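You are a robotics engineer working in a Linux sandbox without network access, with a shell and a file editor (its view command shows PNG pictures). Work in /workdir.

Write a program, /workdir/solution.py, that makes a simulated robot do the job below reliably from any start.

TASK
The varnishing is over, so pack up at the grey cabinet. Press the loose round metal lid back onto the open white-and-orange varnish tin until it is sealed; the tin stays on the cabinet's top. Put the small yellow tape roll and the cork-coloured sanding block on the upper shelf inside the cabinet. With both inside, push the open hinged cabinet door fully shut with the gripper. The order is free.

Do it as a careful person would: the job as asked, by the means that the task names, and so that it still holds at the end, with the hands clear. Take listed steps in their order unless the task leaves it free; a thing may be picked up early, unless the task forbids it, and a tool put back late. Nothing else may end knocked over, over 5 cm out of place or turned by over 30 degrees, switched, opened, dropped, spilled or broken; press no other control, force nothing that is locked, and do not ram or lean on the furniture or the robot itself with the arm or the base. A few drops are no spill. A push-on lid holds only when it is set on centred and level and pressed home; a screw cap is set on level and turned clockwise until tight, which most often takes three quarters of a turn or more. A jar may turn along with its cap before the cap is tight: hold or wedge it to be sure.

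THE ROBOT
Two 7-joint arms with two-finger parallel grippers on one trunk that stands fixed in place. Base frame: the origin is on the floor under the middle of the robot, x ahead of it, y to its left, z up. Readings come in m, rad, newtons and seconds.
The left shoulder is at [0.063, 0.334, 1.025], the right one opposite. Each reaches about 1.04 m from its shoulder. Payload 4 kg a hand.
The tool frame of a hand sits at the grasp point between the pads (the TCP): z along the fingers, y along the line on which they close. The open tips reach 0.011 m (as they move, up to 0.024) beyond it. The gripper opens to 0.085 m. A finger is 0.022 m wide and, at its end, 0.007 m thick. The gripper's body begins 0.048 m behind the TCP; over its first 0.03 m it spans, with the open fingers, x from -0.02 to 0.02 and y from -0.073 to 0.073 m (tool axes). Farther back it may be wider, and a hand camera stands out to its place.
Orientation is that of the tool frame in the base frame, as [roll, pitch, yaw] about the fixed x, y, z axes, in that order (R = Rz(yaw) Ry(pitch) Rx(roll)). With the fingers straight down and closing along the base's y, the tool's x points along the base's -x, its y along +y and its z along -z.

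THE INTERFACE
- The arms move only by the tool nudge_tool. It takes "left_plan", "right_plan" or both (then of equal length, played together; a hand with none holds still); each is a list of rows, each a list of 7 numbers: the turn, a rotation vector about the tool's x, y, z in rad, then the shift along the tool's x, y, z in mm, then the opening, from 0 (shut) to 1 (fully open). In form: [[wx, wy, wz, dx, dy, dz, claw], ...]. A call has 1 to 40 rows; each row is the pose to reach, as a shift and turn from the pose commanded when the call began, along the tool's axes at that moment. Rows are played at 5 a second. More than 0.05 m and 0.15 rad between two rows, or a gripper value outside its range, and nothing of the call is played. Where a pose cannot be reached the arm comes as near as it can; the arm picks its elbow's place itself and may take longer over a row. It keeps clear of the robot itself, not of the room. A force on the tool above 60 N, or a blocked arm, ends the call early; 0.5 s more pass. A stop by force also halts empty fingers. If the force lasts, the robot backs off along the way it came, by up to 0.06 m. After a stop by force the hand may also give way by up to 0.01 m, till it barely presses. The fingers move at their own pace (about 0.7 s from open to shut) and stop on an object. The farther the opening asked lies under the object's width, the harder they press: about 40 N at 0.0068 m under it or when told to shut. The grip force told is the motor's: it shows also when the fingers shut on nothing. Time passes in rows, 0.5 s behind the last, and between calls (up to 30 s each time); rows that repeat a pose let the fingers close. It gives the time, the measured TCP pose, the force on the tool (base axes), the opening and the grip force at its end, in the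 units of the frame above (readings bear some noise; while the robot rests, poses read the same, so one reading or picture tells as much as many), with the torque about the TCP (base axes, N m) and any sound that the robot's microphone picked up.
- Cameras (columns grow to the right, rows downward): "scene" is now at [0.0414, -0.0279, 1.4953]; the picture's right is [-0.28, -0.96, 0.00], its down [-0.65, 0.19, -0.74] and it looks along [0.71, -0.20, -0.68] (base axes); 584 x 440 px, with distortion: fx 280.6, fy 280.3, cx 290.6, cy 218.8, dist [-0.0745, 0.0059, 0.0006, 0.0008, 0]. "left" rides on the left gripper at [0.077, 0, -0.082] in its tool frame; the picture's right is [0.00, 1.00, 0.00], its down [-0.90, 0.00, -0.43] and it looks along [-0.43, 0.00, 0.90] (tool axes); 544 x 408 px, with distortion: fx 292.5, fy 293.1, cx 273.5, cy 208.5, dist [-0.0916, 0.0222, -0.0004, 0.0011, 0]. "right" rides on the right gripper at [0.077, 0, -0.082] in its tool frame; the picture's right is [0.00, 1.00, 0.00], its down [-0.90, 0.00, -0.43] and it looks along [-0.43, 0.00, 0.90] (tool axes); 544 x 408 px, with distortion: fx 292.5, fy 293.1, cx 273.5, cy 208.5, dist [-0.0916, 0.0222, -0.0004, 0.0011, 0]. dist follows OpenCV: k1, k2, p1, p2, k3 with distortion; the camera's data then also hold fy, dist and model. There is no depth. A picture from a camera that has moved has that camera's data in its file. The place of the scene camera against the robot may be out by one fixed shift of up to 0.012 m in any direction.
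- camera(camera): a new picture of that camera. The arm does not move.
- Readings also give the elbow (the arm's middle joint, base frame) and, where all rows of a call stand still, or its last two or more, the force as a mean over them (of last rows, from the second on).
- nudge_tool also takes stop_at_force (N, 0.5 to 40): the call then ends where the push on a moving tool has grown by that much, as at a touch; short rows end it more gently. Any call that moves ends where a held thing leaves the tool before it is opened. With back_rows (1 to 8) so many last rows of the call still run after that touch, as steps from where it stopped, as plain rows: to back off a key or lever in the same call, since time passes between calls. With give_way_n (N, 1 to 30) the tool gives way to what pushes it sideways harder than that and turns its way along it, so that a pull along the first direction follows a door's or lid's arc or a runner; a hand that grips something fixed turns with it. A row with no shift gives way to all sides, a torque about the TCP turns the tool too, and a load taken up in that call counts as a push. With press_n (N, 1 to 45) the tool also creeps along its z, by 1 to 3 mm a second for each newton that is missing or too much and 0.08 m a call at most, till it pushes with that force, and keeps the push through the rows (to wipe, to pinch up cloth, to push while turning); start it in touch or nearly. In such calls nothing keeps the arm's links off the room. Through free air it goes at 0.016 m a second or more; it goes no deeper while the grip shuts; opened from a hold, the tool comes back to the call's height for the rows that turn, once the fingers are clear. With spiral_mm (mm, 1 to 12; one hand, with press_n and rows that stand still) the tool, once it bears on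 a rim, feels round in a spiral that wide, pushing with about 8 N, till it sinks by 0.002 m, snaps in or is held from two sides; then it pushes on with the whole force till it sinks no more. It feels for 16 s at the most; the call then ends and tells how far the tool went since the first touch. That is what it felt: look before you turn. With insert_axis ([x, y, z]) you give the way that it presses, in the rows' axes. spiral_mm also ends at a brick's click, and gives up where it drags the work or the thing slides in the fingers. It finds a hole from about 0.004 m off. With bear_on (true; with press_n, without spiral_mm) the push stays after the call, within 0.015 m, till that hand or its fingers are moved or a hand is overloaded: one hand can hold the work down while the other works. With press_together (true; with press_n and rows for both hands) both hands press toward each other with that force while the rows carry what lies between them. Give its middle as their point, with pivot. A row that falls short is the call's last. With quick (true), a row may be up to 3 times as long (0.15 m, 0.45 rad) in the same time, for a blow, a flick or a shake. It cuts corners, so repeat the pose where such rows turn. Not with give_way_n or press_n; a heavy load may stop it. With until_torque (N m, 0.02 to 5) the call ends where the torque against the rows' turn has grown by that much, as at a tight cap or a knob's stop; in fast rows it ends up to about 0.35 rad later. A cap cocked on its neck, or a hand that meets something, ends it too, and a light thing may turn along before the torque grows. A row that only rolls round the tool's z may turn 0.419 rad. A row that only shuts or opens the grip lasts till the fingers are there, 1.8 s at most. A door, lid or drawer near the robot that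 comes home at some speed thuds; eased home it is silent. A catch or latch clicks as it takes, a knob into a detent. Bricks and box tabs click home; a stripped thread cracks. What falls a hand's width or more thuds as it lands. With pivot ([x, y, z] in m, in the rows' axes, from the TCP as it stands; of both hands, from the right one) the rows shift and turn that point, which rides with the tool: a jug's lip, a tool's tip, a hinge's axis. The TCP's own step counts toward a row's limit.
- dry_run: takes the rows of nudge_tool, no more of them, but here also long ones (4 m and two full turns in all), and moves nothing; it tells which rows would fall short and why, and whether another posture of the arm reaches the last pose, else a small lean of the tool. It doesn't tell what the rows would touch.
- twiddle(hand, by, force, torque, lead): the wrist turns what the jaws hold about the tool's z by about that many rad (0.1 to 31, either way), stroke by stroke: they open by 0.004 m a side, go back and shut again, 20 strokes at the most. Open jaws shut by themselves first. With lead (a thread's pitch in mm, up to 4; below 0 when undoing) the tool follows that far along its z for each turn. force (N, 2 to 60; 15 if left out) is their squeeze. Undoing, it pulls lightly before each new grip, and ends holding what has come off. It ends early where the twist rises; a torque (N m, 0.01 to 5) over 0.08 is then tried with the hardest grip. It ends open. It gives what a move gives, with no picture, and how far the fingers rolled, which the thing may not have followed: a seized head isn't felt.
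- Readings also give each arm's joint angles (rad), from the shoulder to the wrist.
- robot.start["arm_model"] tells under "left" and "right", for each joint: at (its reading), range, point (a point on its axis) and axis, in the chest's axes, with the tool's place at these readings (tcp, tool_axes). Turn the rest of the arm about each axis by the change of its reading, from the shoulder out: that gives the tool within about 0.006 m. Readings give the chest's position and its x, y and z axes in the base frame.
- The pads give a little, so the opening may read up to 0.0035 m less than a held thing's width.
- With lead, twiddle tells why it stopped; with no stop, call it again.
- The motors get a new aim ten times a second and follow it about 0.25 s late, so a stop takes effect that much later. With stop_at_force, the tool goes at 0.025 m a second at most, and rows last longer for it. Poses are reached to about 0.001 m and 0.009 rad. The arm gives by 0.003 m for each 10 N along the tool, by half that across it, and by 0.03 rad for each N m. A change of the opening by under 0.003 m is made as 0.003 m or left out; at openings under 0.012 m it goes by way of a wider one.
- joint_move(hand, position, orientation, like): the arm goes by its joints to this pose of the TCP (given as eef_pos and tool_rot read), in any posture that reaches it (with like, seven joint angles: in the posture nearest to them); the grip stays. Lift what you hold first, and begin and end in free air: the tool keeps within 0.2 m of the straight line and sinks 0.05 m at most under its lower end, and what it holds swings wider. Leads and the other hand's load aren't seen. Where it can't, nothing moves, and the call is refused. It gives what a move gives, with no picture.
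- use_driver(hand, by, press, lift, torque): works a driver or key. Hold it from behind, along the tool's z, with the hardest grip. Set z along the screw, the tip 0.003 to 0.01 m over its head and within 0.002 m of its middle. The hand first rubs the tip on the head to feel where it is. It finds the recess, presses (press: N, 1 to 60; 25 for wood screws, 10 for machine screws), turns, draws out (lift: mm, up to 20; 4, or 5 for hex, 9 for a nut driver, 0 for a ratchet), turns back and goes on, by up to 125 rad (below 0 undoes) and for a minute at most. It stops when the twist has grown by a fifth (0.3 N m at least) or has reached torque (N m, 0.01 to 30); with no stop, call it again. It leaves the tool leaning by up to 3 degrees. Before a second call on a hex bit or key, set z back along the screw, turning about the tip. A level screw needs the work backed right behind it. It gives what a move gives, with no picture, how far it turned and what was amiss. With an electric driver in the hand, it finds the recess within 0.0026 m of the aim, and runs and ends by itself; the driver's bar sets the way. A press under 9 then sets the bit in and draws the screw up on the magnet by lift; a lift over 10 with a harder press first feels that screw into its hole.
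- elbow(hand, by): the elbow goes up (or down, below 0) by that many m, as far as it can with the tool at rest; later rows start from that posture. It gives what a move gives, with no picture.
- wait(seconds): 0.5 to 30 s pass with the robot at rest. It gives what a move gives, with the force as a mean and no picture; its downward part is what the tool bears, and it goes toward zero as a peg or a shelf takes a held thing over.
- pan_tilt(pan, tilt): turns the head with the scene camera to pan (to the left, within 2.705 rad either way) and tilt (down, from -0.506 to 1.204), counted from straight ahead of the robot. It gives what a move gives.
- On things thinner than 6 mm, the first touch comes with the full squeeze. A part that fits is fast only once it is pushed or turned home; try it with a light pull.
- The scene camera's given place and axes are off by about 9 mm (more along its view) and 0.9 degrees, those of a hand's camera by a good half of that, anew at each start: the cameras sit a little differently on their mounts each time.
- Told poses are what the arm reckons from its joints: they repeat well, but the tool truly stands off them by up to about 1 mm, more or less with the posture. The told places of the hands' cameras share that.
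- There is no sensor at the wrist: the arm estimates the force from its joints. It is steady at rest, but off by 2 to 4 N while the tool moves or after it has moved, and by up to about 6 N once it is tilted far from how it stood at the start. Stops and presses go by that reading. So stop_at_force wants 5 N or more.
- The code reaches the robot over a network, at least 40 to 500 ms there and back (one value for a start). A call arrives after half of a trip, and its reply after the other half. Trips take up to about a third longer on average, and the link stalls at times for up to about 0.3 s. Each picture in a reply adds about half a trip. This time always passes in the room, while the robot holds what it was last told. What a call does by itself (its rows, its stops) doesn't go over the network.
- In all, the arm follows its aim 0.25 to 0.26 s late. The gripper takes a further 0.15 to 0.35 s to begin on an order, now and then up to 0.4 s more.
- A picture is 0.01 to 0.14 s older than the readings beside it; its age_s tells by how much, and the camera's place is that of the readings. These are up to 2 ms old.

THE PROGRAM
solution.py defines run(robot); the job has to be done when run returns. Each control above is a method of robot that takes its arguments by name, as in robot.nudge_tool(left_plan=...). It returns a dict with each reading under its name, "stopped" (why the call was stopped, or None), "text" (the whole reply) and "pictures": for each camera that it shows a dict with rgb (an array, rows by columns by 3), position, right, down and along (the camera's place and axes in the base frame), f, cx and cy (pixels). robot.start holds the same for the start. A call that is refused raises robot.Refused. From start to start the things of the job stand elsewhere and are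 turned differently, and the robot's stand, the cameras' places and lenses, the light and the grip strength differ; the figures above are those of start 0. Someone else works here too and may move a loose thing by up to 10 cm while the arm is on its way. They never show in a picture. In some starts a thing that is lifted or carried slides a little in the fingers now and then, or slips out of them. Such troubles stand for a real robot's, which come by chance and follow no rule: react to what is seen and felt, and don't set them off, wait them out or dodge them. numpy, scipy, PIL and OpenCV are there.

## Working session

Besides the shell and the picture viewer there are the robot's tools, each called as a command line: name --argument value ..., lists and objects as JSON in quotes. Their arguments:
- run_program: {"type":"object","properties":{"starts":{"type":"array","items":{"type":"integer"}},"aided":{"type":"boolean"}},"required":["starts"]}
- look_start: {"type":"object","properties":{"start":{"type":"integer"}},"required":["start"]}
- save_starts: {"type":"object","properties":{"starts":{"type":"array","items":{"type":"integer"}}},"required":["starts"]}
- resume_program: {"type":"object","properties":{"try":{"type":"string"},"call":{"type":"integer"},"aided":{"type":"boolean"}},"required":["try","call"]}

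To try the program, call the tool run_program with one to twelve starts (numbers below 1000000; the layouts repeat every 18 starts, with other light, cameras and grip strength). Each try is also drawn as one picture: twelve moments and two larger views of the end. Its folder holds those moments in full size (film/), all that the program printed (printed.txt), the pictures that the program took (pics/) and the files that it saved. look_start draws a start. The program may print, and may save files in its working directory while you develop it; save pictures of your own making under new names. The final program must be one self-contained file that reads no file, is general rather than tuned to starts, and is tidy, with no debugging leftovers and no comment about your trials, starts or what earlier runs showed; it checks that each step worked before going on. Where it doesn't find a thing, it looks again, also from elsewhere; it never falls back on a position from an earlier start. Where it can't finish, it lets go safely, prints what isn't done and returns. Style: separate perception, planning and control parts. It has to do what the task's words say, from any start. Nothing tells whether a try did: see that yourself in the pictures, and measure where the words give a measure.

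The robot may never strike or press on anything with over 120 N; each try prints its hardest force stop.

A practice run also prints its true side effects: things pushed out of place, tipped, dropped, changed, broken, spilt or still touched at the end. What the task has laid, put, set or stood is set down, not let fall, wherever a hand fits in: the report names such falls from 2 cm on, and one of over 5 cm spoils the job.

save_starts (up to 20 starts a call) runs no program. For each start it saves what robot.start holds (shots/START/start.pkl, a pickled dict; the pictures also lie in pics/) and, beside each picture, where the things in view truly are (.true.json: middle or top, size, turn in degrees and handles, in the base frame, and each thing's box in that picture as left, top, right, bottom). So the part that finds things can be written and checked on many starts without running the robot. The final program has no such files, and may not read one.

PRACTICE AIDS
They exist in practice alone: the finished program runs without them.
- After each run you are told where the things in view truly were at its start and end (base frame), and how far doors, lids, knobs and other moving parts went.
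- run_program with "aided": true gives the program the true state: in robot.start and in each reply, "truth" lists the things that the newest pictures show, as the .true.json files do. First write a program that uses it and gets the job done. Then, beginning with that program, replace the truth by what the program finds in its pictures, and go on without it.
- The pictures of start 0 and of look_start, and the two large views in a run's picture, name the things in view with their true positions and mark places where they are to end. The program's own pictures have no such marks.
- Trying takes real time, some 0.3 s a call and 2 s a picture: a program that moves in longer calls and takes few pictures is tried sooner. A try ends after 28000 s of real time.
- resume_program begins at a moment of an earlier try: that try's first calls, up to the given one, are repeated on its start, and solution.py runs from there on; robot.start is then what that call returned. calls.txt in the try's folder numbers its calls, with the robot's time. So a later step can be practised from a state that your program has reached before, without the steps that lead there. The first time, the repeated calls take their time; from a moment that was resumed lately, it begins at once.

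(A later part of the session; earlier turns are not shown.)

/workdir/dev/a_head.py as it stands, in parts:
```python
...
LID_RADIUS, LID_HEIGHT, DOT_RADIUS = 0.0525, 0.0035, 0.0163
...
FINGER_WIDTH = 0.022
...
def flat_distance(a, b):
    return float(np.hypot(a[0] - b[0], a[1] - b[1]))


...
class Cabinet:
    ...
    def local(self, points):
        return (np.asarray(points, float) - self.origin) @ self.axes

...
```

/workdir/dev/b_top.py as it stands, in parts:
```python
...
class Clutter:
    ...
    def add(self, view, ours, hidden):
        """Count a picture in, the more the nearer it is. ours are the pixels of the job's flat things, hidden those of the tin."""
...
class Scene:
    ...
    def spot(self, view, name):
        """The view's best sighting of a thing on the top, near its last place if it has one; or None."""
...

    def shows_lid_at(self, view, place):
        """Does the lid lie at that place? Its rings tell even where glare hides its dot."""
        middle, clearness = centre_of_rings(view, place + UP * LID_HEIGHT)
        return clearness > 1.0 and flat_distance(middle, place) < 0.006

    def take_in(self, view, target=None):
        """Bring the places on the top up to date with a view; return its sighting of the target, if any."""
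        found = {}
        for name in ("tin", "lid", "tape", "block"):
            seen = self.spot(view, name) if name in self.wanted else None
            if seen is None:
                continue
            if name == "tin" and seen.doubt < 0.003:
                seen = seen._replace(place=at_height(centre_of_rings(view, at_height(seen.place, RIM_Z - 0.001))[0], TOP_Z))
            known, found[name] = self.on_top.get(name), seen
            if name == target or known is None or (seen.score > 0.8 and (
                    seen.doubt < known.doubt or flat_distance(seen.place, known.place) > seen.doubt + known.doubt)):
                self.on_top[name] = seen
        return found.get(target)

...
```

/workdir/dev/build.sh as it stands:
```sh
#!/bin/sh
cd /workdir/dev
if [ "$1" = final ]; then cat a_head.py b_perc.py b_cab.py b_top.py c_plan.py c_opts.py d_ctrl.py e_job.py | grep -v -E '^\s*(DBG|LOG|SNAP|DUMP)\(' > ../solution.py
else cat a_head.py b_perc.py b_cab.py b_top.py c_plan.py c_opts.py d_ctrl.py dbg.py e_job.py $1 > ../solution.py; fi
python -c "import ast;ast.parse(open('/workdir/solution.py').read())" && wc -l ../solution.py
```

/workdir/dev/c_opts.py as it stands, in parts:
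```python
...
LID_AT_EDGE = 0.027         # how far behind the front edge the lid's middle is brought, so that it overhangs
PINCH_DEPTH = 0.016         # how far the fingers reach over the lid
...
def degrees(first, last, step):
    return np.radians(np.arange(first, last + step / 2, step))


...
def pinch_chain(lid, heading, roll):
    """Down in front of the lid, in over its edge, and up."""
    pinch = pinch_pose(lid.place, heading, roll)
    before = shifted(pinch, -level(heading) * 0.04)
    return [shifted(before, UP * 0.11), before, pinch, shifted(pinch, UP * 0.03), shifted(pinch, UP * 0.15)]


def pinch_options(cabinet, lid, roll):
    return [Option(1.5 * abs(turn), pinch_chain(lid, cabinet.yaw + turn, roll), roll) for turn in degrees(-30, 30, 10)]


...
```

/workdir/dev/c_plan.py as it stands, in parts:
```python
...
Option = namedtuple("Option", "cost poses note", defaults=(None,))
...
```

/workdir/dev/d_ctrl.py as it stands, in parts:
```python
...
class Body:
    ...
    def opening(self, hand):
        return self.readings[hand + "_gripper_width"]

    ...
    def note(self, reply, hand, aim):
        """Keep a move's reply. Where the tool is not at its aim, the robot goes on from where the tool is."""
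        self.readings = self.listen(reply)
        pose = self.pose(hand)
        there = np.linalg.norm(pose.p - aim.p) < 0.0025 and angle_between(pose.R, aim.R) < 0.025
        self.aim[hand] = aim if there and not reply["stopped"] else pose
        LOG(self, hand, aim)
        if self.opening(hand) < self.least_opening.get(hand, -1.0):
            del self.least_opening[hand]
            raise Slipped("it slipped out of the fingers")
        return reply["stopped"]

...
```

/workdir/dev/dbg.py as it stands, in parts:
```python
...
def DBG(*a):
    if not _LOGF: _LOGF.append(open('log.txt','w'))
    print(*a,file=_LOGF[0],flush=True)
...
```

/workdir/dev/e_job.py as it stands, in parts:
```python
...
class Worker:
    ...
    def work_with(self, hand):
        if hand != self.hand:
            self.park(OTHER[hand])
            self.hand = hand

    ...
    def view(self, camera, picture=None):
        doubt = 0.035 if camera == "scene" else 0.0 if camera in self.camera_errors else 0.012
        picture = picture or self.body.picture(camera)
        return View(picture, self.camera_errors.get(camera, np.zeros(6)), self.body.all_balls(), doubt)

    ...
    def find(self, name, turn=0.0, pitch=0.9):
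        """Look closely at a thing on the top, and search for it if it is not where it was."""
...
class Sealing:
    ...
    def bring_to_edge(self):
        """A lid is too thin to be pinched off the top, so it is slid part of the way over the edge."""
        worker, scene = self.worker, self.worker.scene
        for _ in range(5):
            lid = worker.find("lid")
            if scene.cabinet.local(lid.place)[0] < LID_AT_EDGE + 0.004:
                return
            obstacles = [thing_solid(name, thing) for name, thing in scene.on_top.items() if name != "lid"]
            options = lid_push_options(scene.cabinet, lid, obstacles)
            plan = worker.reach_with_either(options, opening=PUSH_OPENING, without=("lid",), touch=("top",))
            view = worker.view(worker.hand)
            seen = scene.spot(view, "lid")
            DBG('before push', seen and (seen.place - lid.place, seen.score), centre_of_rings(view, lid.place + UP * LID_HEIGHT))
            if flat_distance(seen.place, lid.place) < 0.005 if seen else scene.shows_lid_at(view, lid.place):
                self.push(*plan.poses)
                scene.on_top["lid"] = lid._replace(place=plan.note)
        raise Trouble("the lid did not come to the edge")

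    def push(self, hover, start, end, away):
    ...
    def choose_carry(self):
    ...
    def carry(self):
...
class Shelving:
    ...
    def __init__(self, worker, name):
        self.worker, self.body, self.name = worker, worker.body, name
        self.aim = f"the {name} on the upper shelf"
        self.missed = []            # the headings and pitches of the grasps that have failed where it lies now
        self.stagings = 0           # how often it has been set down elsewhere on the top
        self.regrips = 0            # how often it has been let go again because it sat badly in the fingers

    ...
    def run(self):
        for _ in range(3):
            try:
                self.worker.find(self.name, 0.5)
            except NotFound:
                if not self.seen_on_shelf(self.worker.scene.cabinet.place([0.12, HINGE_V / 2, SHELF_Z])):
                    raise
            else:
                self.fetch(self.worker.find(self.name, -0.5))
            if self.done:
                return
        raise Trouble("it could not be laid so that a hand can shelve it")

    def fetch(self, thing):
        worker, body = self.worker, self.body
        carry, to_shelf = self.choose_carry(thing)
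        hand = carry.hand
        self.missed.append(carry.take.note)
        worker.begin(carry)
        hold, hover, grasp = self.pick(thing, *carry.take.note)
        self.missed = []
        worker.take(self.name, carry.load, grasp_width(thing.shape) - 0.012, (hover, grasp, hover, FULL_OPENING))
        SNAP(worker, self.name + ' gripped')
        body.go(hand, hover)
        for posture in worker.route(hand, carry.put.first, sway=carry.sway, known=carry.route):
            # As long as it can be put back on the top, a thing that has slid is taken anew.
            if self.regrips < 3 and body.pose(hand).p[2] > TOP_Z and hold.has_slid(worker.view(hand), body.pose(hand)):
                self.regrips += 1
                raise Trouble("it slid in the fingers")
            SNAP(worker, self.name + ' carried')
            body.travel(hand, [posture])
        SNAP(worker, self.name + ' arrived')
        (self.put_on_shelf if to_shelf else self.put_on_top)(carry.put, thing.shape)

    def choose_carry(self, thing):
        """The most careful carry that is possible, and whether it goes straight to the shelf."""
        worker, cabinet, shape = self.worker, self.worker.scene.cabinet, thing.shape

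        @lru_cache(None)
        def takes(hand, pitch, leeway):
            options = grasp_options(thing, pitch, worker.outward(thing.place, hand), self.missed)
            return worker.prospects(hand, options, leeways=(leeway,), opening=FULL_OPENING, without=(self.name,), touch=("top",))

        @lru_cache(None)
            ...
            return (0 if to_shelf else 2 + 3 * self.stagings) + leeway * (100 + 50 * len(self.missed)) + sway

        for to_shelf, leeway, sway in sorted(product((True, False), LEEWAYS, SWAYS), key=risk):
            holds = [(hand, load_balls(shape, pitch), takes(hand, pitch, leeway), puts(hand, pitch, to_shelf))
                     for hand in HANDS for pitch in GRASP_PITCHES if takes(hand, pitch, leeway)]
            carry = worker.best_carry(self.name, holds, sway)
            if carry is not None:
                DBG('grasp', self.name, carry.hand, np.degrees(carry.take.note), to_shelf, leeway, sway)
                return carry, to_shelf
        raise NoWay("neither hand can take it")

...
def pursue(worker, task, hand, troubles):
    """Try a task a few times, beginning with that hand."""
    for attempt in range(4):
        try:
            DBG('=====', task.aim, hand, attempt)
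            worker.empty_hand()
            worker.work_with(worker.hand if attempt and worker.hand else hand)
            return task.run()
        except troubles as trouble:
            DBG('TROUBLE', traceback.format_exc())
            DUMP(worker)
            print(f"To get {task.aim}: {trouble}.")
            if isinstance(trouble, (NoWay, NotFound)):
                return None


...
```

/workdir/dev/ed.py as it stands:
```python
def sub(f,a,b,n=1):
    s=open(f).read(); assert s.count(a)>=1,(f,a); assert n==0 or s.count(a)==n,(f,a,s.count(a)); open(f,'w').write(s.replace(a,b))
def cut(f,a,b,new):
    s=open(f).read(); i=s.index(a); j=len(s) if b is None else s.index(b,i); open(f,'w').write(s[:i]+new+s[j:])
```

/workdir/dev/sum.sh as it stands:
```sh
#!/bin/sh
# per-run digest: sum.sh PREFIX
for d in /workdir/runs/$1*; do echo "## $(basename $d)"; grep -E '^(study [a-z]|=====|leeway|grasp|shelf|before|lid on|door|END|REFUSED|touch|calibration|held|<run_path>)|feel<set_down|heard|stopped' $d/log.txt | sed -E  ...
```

```bash
cd /workdir/dev && sed -i 's/|calibration|held|/|calibration|held|NO ROUTE|/' sum.sh; ./sum.sh 022_start46 175 | sed 's/the commanded pose is now.*//' 
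```

```text
## 022_start46
===== the tape on the upper shelf right 0
calibration 5 [-0.0018 -0.0014 -0.0073 0.0024 0.0013 0.0056] [0.9077 0.0771 0.919 ] 0.1969
study tape [0.9087, 0.0778, 0.9 ], 0.89, 0.0029
study tape [0.9079, 0.0768, 0.9 ], 0.95, 0.0021
grasp tape right [20. 30.] True 0.0 1.0
study tape [0.9083, 0.0764, 0.9 ], 0.93, 0.0015
held: gripped [ 0.0002, -0.0011, 0. ], 0.9545
held tape gripped [[-5.2, -0.7, 14.2]]
held: sunk 0.0 0.97 0.97
held tape carried [[-5.8, -1. , 14.7]]
REFUSED [ 1.2741 0.8331 0.6385 1.6172 -1.8138 -0.3356 1.006 ]
held: sunk 0.004 0.86 0.78
held tape carried [[-9.2, -0.7, 15.4]]
held tape arrived [[-8.7, -0.5, 15.3]]
 . r 99.3 feel<set_down<put_on_shelf [ 0.8563 -0.254 0.507 ] err [2. 0.7 5.3] 0.009 F [-4.1, -2.8, 4.7] w 0.06 25.5 
shelf tape [ 0.1161, -0.2598, 0.482 ], [0.0011, 0.0002, 0. ], 0.9066
===== the block on the upper shelf right 0
study block [0.8187, 0.2764, 0.9 ], 0.92, 0.0022
study block [0.8174, 0.2762, 0.9 ], 0.9, 0.0021
grasp block left [331.3053 50. ] False 0.06 1.0
calibration 5 [-0.0017 -0.0007 -0.0081 0.0009 -0.0021 -0.0046] [0.8096 0.0441 0.9035] 0.2170
study block [0.8171, 0.2783, 0.9 ], 0.95, 0.0014
held: gripped [-0.0019, 0.0013, 0. ], 0.9860
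held block gripped [[-3.1, -0.2, 9.7]]
held: sunk 0.016 0.98 0.79
Trouble: it slid in the fingers
===== the block on the upper shelf right 1
 . l 182.7 feel<set_down<empty_hand [0.8135 0.2802 0.9549] err [ 0. -0.1 32.7] 0.004 F [-0.1, 1.3, 1.8] w 0.0621 25.7 stopped in row 11 left hand: force; 
 . l 184.9 feel<set_down<empty_hand [0.8142 0.28 0.9414] err [ 0.7 -0.3 19.2] 0.009 F [-0.7, -1.6, 2.1] w 0.0621 25.8 stopped in row 8 left hand: force; 
study block [0.816 , 0.2773, 0.9 ], 0.97, 0.002
study block [0.8163, 0.2796, 0.9 ], 0.97, 0.002
grasp block left [330.6092 60. ] False 0.0 1.0
study block [0.8166, 0.2787, 0.9 ], 0.96, 0.0014
Trouble: the fingers missed it
===== the block on the upper shelf right 2
study block [0.8616, 0.2051, 0.9 ], 0.96, 0.0023
study block [0.8617, 0.2071, 0.9 ], 0.98, 0.002
grasp block left [331.4662 30. ] False 0.0 1.0
study block [0.8592, 0.2074, 0.9 ], 0.97, 0.0037
held: gripped [0.0011, 0.0006, 0. ], 0.9893
held block gripped [[-6.1, -0.9, 15.2]]
held: sunk 0.0 0.99 0.99
held block carried [[-6.3, -0.7, 15.1]]
held: sunk 0.0 0.95 0.95
held block carried [[-5. , -0.9, 14.5]]
 . l 269.2 swing<fetch<run<pursue [0.858 0.2026 1.0227] err [28.1 5.1 33. ] 0.653 F [-0.7, -0.4, 1.9] w 0.0271 1.6 stopped left hand: the held thing left the tool; the command
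Slipped: it slipped out of the fingers
===== the block on the upper shelf right 3
study block [0.862 , 0.1988, 0.9 ], 0.95, 0.0022
study block [0.8618, 0.2014, 0.9 ], 0.97, 0.002
grasp block left [343.7812 50. ] False 0.0 1.0
study block [0.8619, 0.2001, 0.9 ], 0.96, 0.0014
held: gripped [-0.0017, 0.0008, 0. ], 0.9879
held block gripped [[-2.4, -0.1, 10.1]]
held: sunk 0.0 0.99 0.99
held block carried [[-2.1, -0.9, 10.4]]
held block arrived [[-2.6, -0.1, 10.4]]
 . l 316.5 feel<set_down<put_on_top [0.8309 0.1978 0.9242] err [-0.1 -0.6 2. ] 0.002 F [0.2, 0.7, 4.2] w 0.0621 25.9 stopped in row 17 left hand: force; 
study block [0.8336, 0.2003, 0.9 ], 0.97, 0.002
study block [0.8341, 0.2024, 0.9 ], 0.97, 0.002
grasp block right [35.0519 40. ] True 0.0 1.0
study block [0.8338, 0.199 , 0.9 ], 0.96, 0.0014
held: gripped [ 0.0007, -0.0033, 0. ], 0.9548
held block gripped [[-1.4, 0.2, 11. ]]
 . r 359.8 go<fetch<run [0.8294 0.1961 0.989 ] err [-0.4 -0.1 0.8] 0.005 F [-1.4, 1.2, -0.6] w 0.0481 2.3 stopped in row 3 right hand: the held thing left the tool; the comman
Slipped: it slipped out of the fingers
===== the lid pressed onto the tin right 0
study tin [ 0.8576, -0.0917, 0.9 ], 0.96, 0.002
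study lid [0.8093, 0.042 , 0.9 ], 0.94, 0.002
before push [ 0.0016, -0.0005, 0. ], 0.9665 [0.8085, 0.0447, 0.9035], 0.4497
 . r 383.4 feel<push<bring_to_edge [0.8557 0.0417 0.9215] err [ 0. -0. 5.6] 0.006 F [-2.7, 1.7, 1.4] w 0.04 0.4 stopped in row 16 right hand: force; 
touch -0.0013
study lid [0.7821, 0.0434, 0.9 ], 0.94, 0.002
before push None [0.7808, 0.0464, 0.9035], 0.5238
study lid [0.782 , 0.0436, 0.9 ], 0.92, 0.002
before push None [0.7805, 0.0461, 0.9035], 0.4857
study lid [0.7821, 0.0435, 0.9 ], 0.92, 0.002
before push None [0.7806, 0.0463, 0.9035], 0.4602
study lid [0.7824, 0.0436, 0.9 ], 0.94, 0.002
before push [ 0.002 , -0.0015, 0. ], 0.7244 [0.7806, 0.0463, 0.9035], 0.4382
 . r 438.9 feel<push<bring_to_edge [0.8332 0.0435 0.9229] err [0.3 0.1 5.6] 0.002 F [-1.1, -0.3, 2.2] w 0.0405 0.1 stopped in row 16 right hand: force; 
touch -0.0013
Trouble: the lid did not come to the edge
===== the lid pressed onto the tin right 1
study tin [ 0.8577, -0.0915, 0.9 ], 1.0, 0.002
study lid [0.7761, 0.0435, 0.9 ], 0.93, 0.002
before pinch [-0.0022, -0.0014, 0. ], 0.9845
before set-on [-0.0032, -0.0013, 0. ], 0.8380, 0.0037
 . r 482.7 feel<set_down<carry [ 0.7764 -0.0912 1.0179] err [ 0.2 -0. -0.1] 0.004 F [-3.1, 1.1, 2.7] w 0.0037 21.6 
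lid on tin [ 0.8369 -0.092 1.017 ] [-0.0208 -0.0004 0.117 ] 0.9798
lid on tin [ 0.8573 -0.0922 1.017 ] [-0.0004 -0.0007 0.117 ] 0.9783
 . r 529.3 feel<press<centre_and_press [ 0.8509 -0.0943 1.0448] err [ 0.4 -0. 6.8] 0.008 F [-1.3, -1.1, 1.3] w 0.0 16.2 stopped in row 9 right hand: force; 
 . r 532.4 press<press<centre_and_press [ 0.8507 -0.0946 1.0446] err [-0.2 -0.3 -0.2] 0.025 F [-7.1, -2.9, 25.6] w 0.0 15.7 heard: snap
===== the block on the upper shelf left 0
study block [0.8334, 0.1986, 0.9 ], 0.97, 0.002
study block [0.8335, 0.2004, 0.9 ], 0.97, 0.002
grasp block right [35.5101 30. ] True 0.0 1.0
study block [0.8332, 0.1956, 0.9 ], 0.97, 0.0037
held: gripped [ 0.0003, -0.0014, 0. ], 0.9603
held block gripped [[-5.1, -0.6, 13.8]]
held: sunk 0.0 0.99 0.99
held block carried [[-5.2, -0.2, 13.3]]
held: sunk 0.0 0.89 0.89
held block carried [[-5. , -1.4, 13.3]]
held block carried [[-5.8, -1.7, 13.6]]
held block arrived [[-6.4, -0.7, 14.5]]
 . r 596.5 feel<set_down<put_on_shelf [ 0.8591 -0.1373 0.5087] err [1.5 0.7 4. ] 0.003 F [-1.8, -0.5, 4.8] w 0.0621 25.6 
shelf block [ 0.1217, -0.1424, 0.482 ], [ 0.0067, -0.0024, 0. ], 0.9381
===== the door shut left 0
door 99.5
door 33.0
 . l 660.1 push_home<run<pursue [ 0.6748 -0.0521 0.8382] err [ 0.1 0.4 -0.4] 0.004 F [-1.5, 0.1, 3.0] w 0.0 21.2 heard: click
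 . l 663.6 feel<push_home<run [ 0.7217 -0.0481 0.8387] err [-8.3 -0.3 0.1] 0.005 F [-3.9, 0.5, 2.6] w 0.0 21.3 stopped in row 14 left hand: force; 
door gap 0.0002 True
door None
END [True, True, True, True] 683.3
```

```bash
cd /workdir/dev && ./sum.sh 022_start39 175 | sed -n '/lid pressed/,$p'; for s in 47 50 53; do ./sum.sh 022_start$s 175 | grep -B9 -A8 'Slipped'; done
```

```text
===== the lid pressed onto the tin right 0
study tin [ 0.7334, -0.433 , 0.9 ], 0.93, 0.0019
study lid None
study lid None
study lid [ 0.6603, -0.2017, 0.9 ], 0.97, 0.0032
before push None [ 0.6605, -0.202 , 0.9035], 0.7087
study lid [ 0.6606, -0.2013, 0.9 ], 0.99, 0.0019
before push None [ 0.6613, -0.2013, 0.9035], 0.8049
study lid [ 0.6608, -0.2012, 0.9 ], 0.97, 0.0019
before push None [ 0.661 , -0.2012, 0.9035], 0.9515
study lid [ 0.6607, -0.2012, 0.9 ], 0.99, 0.0019
before push None [ 0.6612, -0.2014, 0.9035], 0.9854
study lid [ 0.6607, -0.201 , 0.9 ], 0.97, 0.0019
before push None [ 0.6612, -0.2012, 0.9035], 0.8851
Trouble: the lid did not come to the edge
===== the lid pressed onto the tin right 1
study tin [ 0.7321, -0.4327, 0.9 ], 0.94, 0.0019
study lid [ 0.661 , -0.2013, 0.9 ], 1.0, 0.0019
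before push None [ 0.6612, -0.2015, 0.9035], 0.5753
study lid [ 0.6608, -0.2012, 0.9 ], 0.97, 0.0019
before push None [ 0.661 , -0.2015, 0.9035], 1.0870
 . r 422.3 feel<push<bring_to_edge [ 0.7199 -0.2021 0.9255] err [-0.1 -0.6 7.6] 0.002 F [1.3, -0.5, 1.9] w 0.0403 0.1 stopped in row 15 right hand: force; 
touch 0.0006
study lid [ 0.6287, -0.2005, 0.9 ], 0.97, 0.0019
before pinch [ 0.0021, -0.0006, 0. ], 0.9262
before set-on [-0.0001, 0.0003, 0. ], 0.9553, 0.0034
 . r 456.4 feel<set_down<carry [ 0.6741 -0.375 1.0196] err [-0.6 -0.2 1.6] 0.006 F [1.2, -1.3, 4.6] w 0.0037 21.5 
lid on tin [ 0.7181 -0.4178 1.017 ] [-0.014 0.0148 0.117 ] 0.9700
lid on tin [ 0.7345 -0.4327 1.017 ] [ 0.0024 -0.0001 0.117 ] 0.9514
 . r 497.2 feel<press<centre_and_press [ 0.7364 -0.4331 1.0479] err [-0.2 -0.1 9.1] 0.005 F [1.3, -1.4, 1.0] w 0.0 20.0 stopped in row 9 right hand: force; 
 . r 500.2 press<press<centre_and_press [ 0.7359 -0.4332 1.0478] err [-0.5 -0.1 -0.1] 0.016 F [-3.4, 0.4, 27.0] w 0.0 15.5 heard: snap
END [True, True, True, True] 507.2
study block [0.4123, 0.3712, 0.9 ], 0.97, 0.0021
study block [0.4121, 0.3718, 0.9 ], 0.97, 0.0019
grasp block left [153.6952 50. ] True 0.015 1.0
NO ROUTE no free route leads there
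calibration 5 [-0.0034 0.0018 0.009 0.0053 0.0051 -0.0057] [0.5883 0.2046 0.9035] 0.3143
study block [0.4132, 0.3722, 0.9 ], 0.96, 0.0013
held: gripped [0.0001, 0.001 , 0. ], 0.9608
held block gripped [[-2.9, -0. , 9.8]]
 . l 201.2 go<fetch<run [0.4169 0.3698 0.9891] err [-0. -0.6 -0.1] 0.002 F [-0.4, 0.6, -0.5] w 0.0384 1.7 stopped in row 3 left hand: the held thing left the tool; the command
Slipped: it slipped out of the fingers
===== the block on the upper shelf right 1
study block [0.4064, 0.3729, 0.9 ], 0.97, 0.0018
study block [0.4059, 0.3741, 0.9 ], 0.96, 0.0019
grasp block left [145.0431 50. ] True 0.015 1.0
study block [0.4081, 0.3742, 0.9 ], 0.98, 0.0013
held: gripped [-0.0002, -0.0005, 0. ], 0.9751
held block gripped [[-2.5, 0.5, 10.6]]
held: sunk 0.002 0.94 0.87
study block [0.3959, 0.2315, 0.9 ], 0.95, 0.0021
grasp block right [30.3644 40. ] True 0.0 1.0
study block [0.3945, 0.2315, 0.9 ], 0.98, 0.0014
held: gripped [-0.0016, 0.0019, 0. ], 0.9916
held block gripped [[-3.5, -0.2, 8.5]]
 . r 200.2 go<fetch<run [0.39 0.2283 0.9882] err [-0.2 -0.7 -0. ] 0.003 F [1.6, -2.1, -0.1] w 0.0512 0.1 stopped in row 3 right hand: the held thing left the tool; the command
held: sunk 0.03 0.64 0.55
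Trouble: it slid in the fingers
===== the block on the upper shelf right 1
Slipped: it slipped out of the fingers
===== the block on the upper shelf right 2
study block [0.4005, 0.2455, 0.9 ], 0.94, 0.0021
study block [0.3999, 0.2469, 0.9 ], 0.95, 0.0021
grasp block right [44.0867 50. ] True 0.0 1.0
study block [0.3999, 0.247 , 0.9 ], 0.95, 0.0014
held: gripped [-0.0018, -0.0006, 0. ], 0.9854
held block gripped [[-4.7, -1. , 8.5]]
held: sunk 0.0 1.0 1.0
calibration 4 [ 0. -0.0024 0.0039 -0.0017 -0.0043 -0.0002] [0.3969 0.394 0.9035] 0.1820
study tape [0.625, 0.505, 0.9 ], 0.91, 0.0031
study tape [0.6254, 0.5045, 0.9 ], 0.91, 0.0023
grasp tape left [90. 60.] True 0.0 1.0
calibration 5 [-0.0036 0.0016 -0.0019 0.0026 0.0004 -0.0032] [0.3953 0.3944 0.9035] 0.3538
study tape [0.625, 0.503, 0.9 ], 0.91, 0.0015
held: gripped [-0.0002, 0.0004, 0. ], 0.9316
held tape gripped [[-0.6, -0.4, 16.6]]
 . l 118.6 go<fetch<run [0.6247 0.4971 0.9896] err [-0.3 -0.5 0.2] 0.001 F [2.0, -1.0, 0.9] w 0.0403 1.8 stopped in row 3 left hand: the held thing left the tool; the commande
Slipped: it slipped out of the fingers
===== the tape on the upper shelf right 1
study tape [0.624 , 0.5038, 0.9 ], 0.9, 0.002
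study tape [0.6236, 0.5045, 0.9 ], 0.92, 0.002
grasp tape left [30. 50.] True 0.0 1.0
study tape [0.6231, 0.5042, 0.9 ], 0.92, 0.0015
held: gripped [ 0.0003, -0.0005, 0. ], 0.9574
held tape gripped [[-1.9, 0.1, 16.9]]
held: sunk 0.002 0.99 0.99
```

```bash
cd /workdir/dev && python - <<'E'
from ed import *
sub('d_ctrl.py','''        if self.opening(hand) < self.least_opening.get(hand, -1.0):
''','''        if hand in self.least_opening and (self.opening(hand) < self.least_opening[hand] or "left the tool" in str(reply["stopped"])):
''')
cut('b_top.py','    def shows_lid_at(','    def take_in(','')
cut('e_job.py','''            view = worker.view(worker.hand)
            seen = scene.spot(view, "lid")''','''                self.push(*plan.poses)''','''            seen = scene.spot(worker.view(worker.hand), "lid")
            DBG('before push', seen and (seen.place - lid.place, seen.score))
            if seen is None or flat_distance(seen.place, lid.place) < 0.005 + seen.doubt:
''')
sub('e_job.py','[0] < LID_AT_EDGE + 0.004:','[0] < LID_AT_EDGE + 0.005:')
sub('c_opts.py','''    return [Option(1.5 * abs(turn), pinch_chain(lid, cabinet.yaw + turn, roll), roll) for turn in degrees(-30, 30, 10)]
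''','''    """Pinches that are turned no more than leaves the lower finger clear of the top's edge."""
    return [Option(1.5 * abs(turn), pinch_chain(lid, cabinet.yaw + turn, roll), roll) for turn in degrees(-30, 30, 10)
            if (LID_RADIUS - PINCH_DEPTH) * np.cos(turn) - FINGER_WIDTH / 2 * abs(np.sin(turn)) > cabinet.local(lid.place)[0]]
''')
sub('e_job.py','''        for _ in range(3):
            try:
                self.worker.find(self.name, 0.5)''','''        for _ in range(5):
            try:
                self.worker.find(self.name, 0.5)''')
sub('e_job.py','''        carry, to_shelf = self.choose_carry(thing)
        hand = carry.hand
''','''        carry, to_shelf, leeway = self.choose_carry(thing)
        hand = carry.hand
        if leeway and hand not in self.looked_with:
            # The other hand's camera will tell better how much room there is.
            return worker.work_with(hand)
''')
sub('e_job.py','''                self.fetch(self.worker.find(self.name, -0.5))
''','''                self.looked_with.add(self.worker.hand)
                self.fetch(self.worker.find(self.name, -0.5))
''')
sub('e_job.py','''        self.stagings = 0 ''','''        self.looked_with = set()    # the hands that have looked at it closely
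        self.stagings = 0 ''')
sub('e_job.py','''and whether it goes straight to the shelf."""''','''whether it goes straight to the shelf, and the leeway that it needs."""''')
sub('e_job.py','return carry, to_shelf\n','return carry, to_shelf, leeway\n')
sub('e_job.py','for attempt in range(4):\n        try:\n            DBG','for attempt in range(6):\n        try:\n            DBG')
E
grep -n "centre_of_rings" *.py | grep -v '^t\|e_job_0\|^e[0-9]'; ./build.sh
```

```text
b_top.py:20:def centre_of_rings(view, guess):
b_top.py:135:                seen = seen._replace(place=at_height(centre_of_rings(view, at_height(seen.place, RIM_Z - 0.001))[0], TOP_Z))
2048 ../solution.py
```

```bash
cd /workdir; ls; ls dev; wc -l dev/*.py solution.py; cat dev/build.sh; cat dev/sum.sh
```

```text
dev
pics
runs
shots
solution.py
start0
tab.py
tab2.py
a_head.py
b_cab.py
b_perc.py
b_top.py
base0.py
build.sh
c_opts.py
c_plan.py
c_plan_015.py
d_ctrl.py
dbg.py
e1.py
e2.py
e3.py
e4.py
e5.py
e6.py
e7.py
e_job.py
e_job_013.py
e_job_015.py
ed.py
errs.pkl
geo.py
kin0.py
lg.sh
mont.py
off.py
rep.py
scenes.py
sum.sh
t1.py
t10.py
t11.py
t12.py
t13.py
t14.py
t15.py
t16.py
t17.py
t18.py
t19.py
t2.py
t20.py
t21.py
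t22.py
t23.py
t24.py
t25.py
t26.py
t27.py
t28.py
t29.py
t3.py
t30.py
t31.py
t4.py
t5.py
t6.py
t7.py
t8.py
t9.py
xlib.py
   151 dev/a_head.py
   127 dev/b_cab.py
   235 dev/b_perc.py
   150 dev/b_top.py
    50 dev/base0.py
   225 dev/c_opts.py
   314 dev/c_plan.py
   290 dev/c_plan_015.py
   141 dev/d_ctrl.py
    34 dev/dbg.py
    17 dev/e1.py
    32 dev/e2.py
    50 dev/e3.py
    16 dev/e4.py
    20 dev/e5.py
    19 dev/e6.py
     7 dev/e7.py
   671 dev/e_job.py
   558 dev/e_job_013.py
   620 dev/e_job_015.py
     4 dev/ed.py
    28 dev/geo.py
    34 dev/kin0.py
     9 dev/mont.py
    18 dev/off.py
    19 dev/rep.py
    12 dev/scenes.py
    16 dev/t1.py
    19 dev/t10.py
    37 dev/t11.py
    12 dev/t12.py
    15 dev/t13.py
    25 dev/t14.py
    37 dev/t15.py
    29 dev/t16.py
    11 dev/t17.py
    15 dev/t18.py
    32 dev/t19.py
    10 dev/t2.py
    22 dev/t20.py
    10 dev/t21.py
    23 dev/t22.py
    21 dev/t23.py
    15 dev/t24.py
    12 dev/t25.py
    23 dev/t26.py
    20 dev/t27.py
    16 dev/t28.py
    33 dev/t29.py
    32 dev/t3.py
    25 dev/t30.py
    21 dev/t31.py
    33 dev/t4.py
     9 dev/t5.py
     9 dev/t6.py
    11 dev/t7.py
    19 dev/t8.py
    29 dev/t9.py
    35 dev/xlib.py
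  2048 solution.py
  6575 total
#!/bin/sh
cd /workdir/dev
if [ "$1" = final ]; then cat a_head.py b_perc.py b_cab.py b_top.py c_plan.py c_opts.py d_ctrl.py e_job.py | grep -v -E '^\s*(DBG|LOG|SNAP|DUMP)\(' > ../solution.py
else cat a_head.py b_perc.py b_cab.py b_top.py c_plan.py c_opts.py d_ctrl.py dbg.py e_job.py $1 > ../solution.py; fi
python -c "import ast;ast.parse(open('/workdir/solution.py').read())" && wc -l ../solution.py
#!/bin/sh
# per-run digest: sum.sh PREFIX
for d in /workdir/runs/$1*; do echo "## $(basename $d)"; grep -E '^(study [a-z]|=====|leeway|grasp|shelf|before|lid on|door|END|REFUSED|touch|calibration|held|NO ROUTE|<run_path>)|feel<set_down|heard|stopped' $d/log.txt | sed -E 's/np.float(64|32)//g;s/array//g;s/ tin\(.*//;s/ (lid|tape|block)\(.*//;s/<run_path>.//;s/  +/ /g;s/(\.[0-9]{4})[0-9]+/\1/g;s/[()]//g' | cut -c1-${2:-130}; done
```

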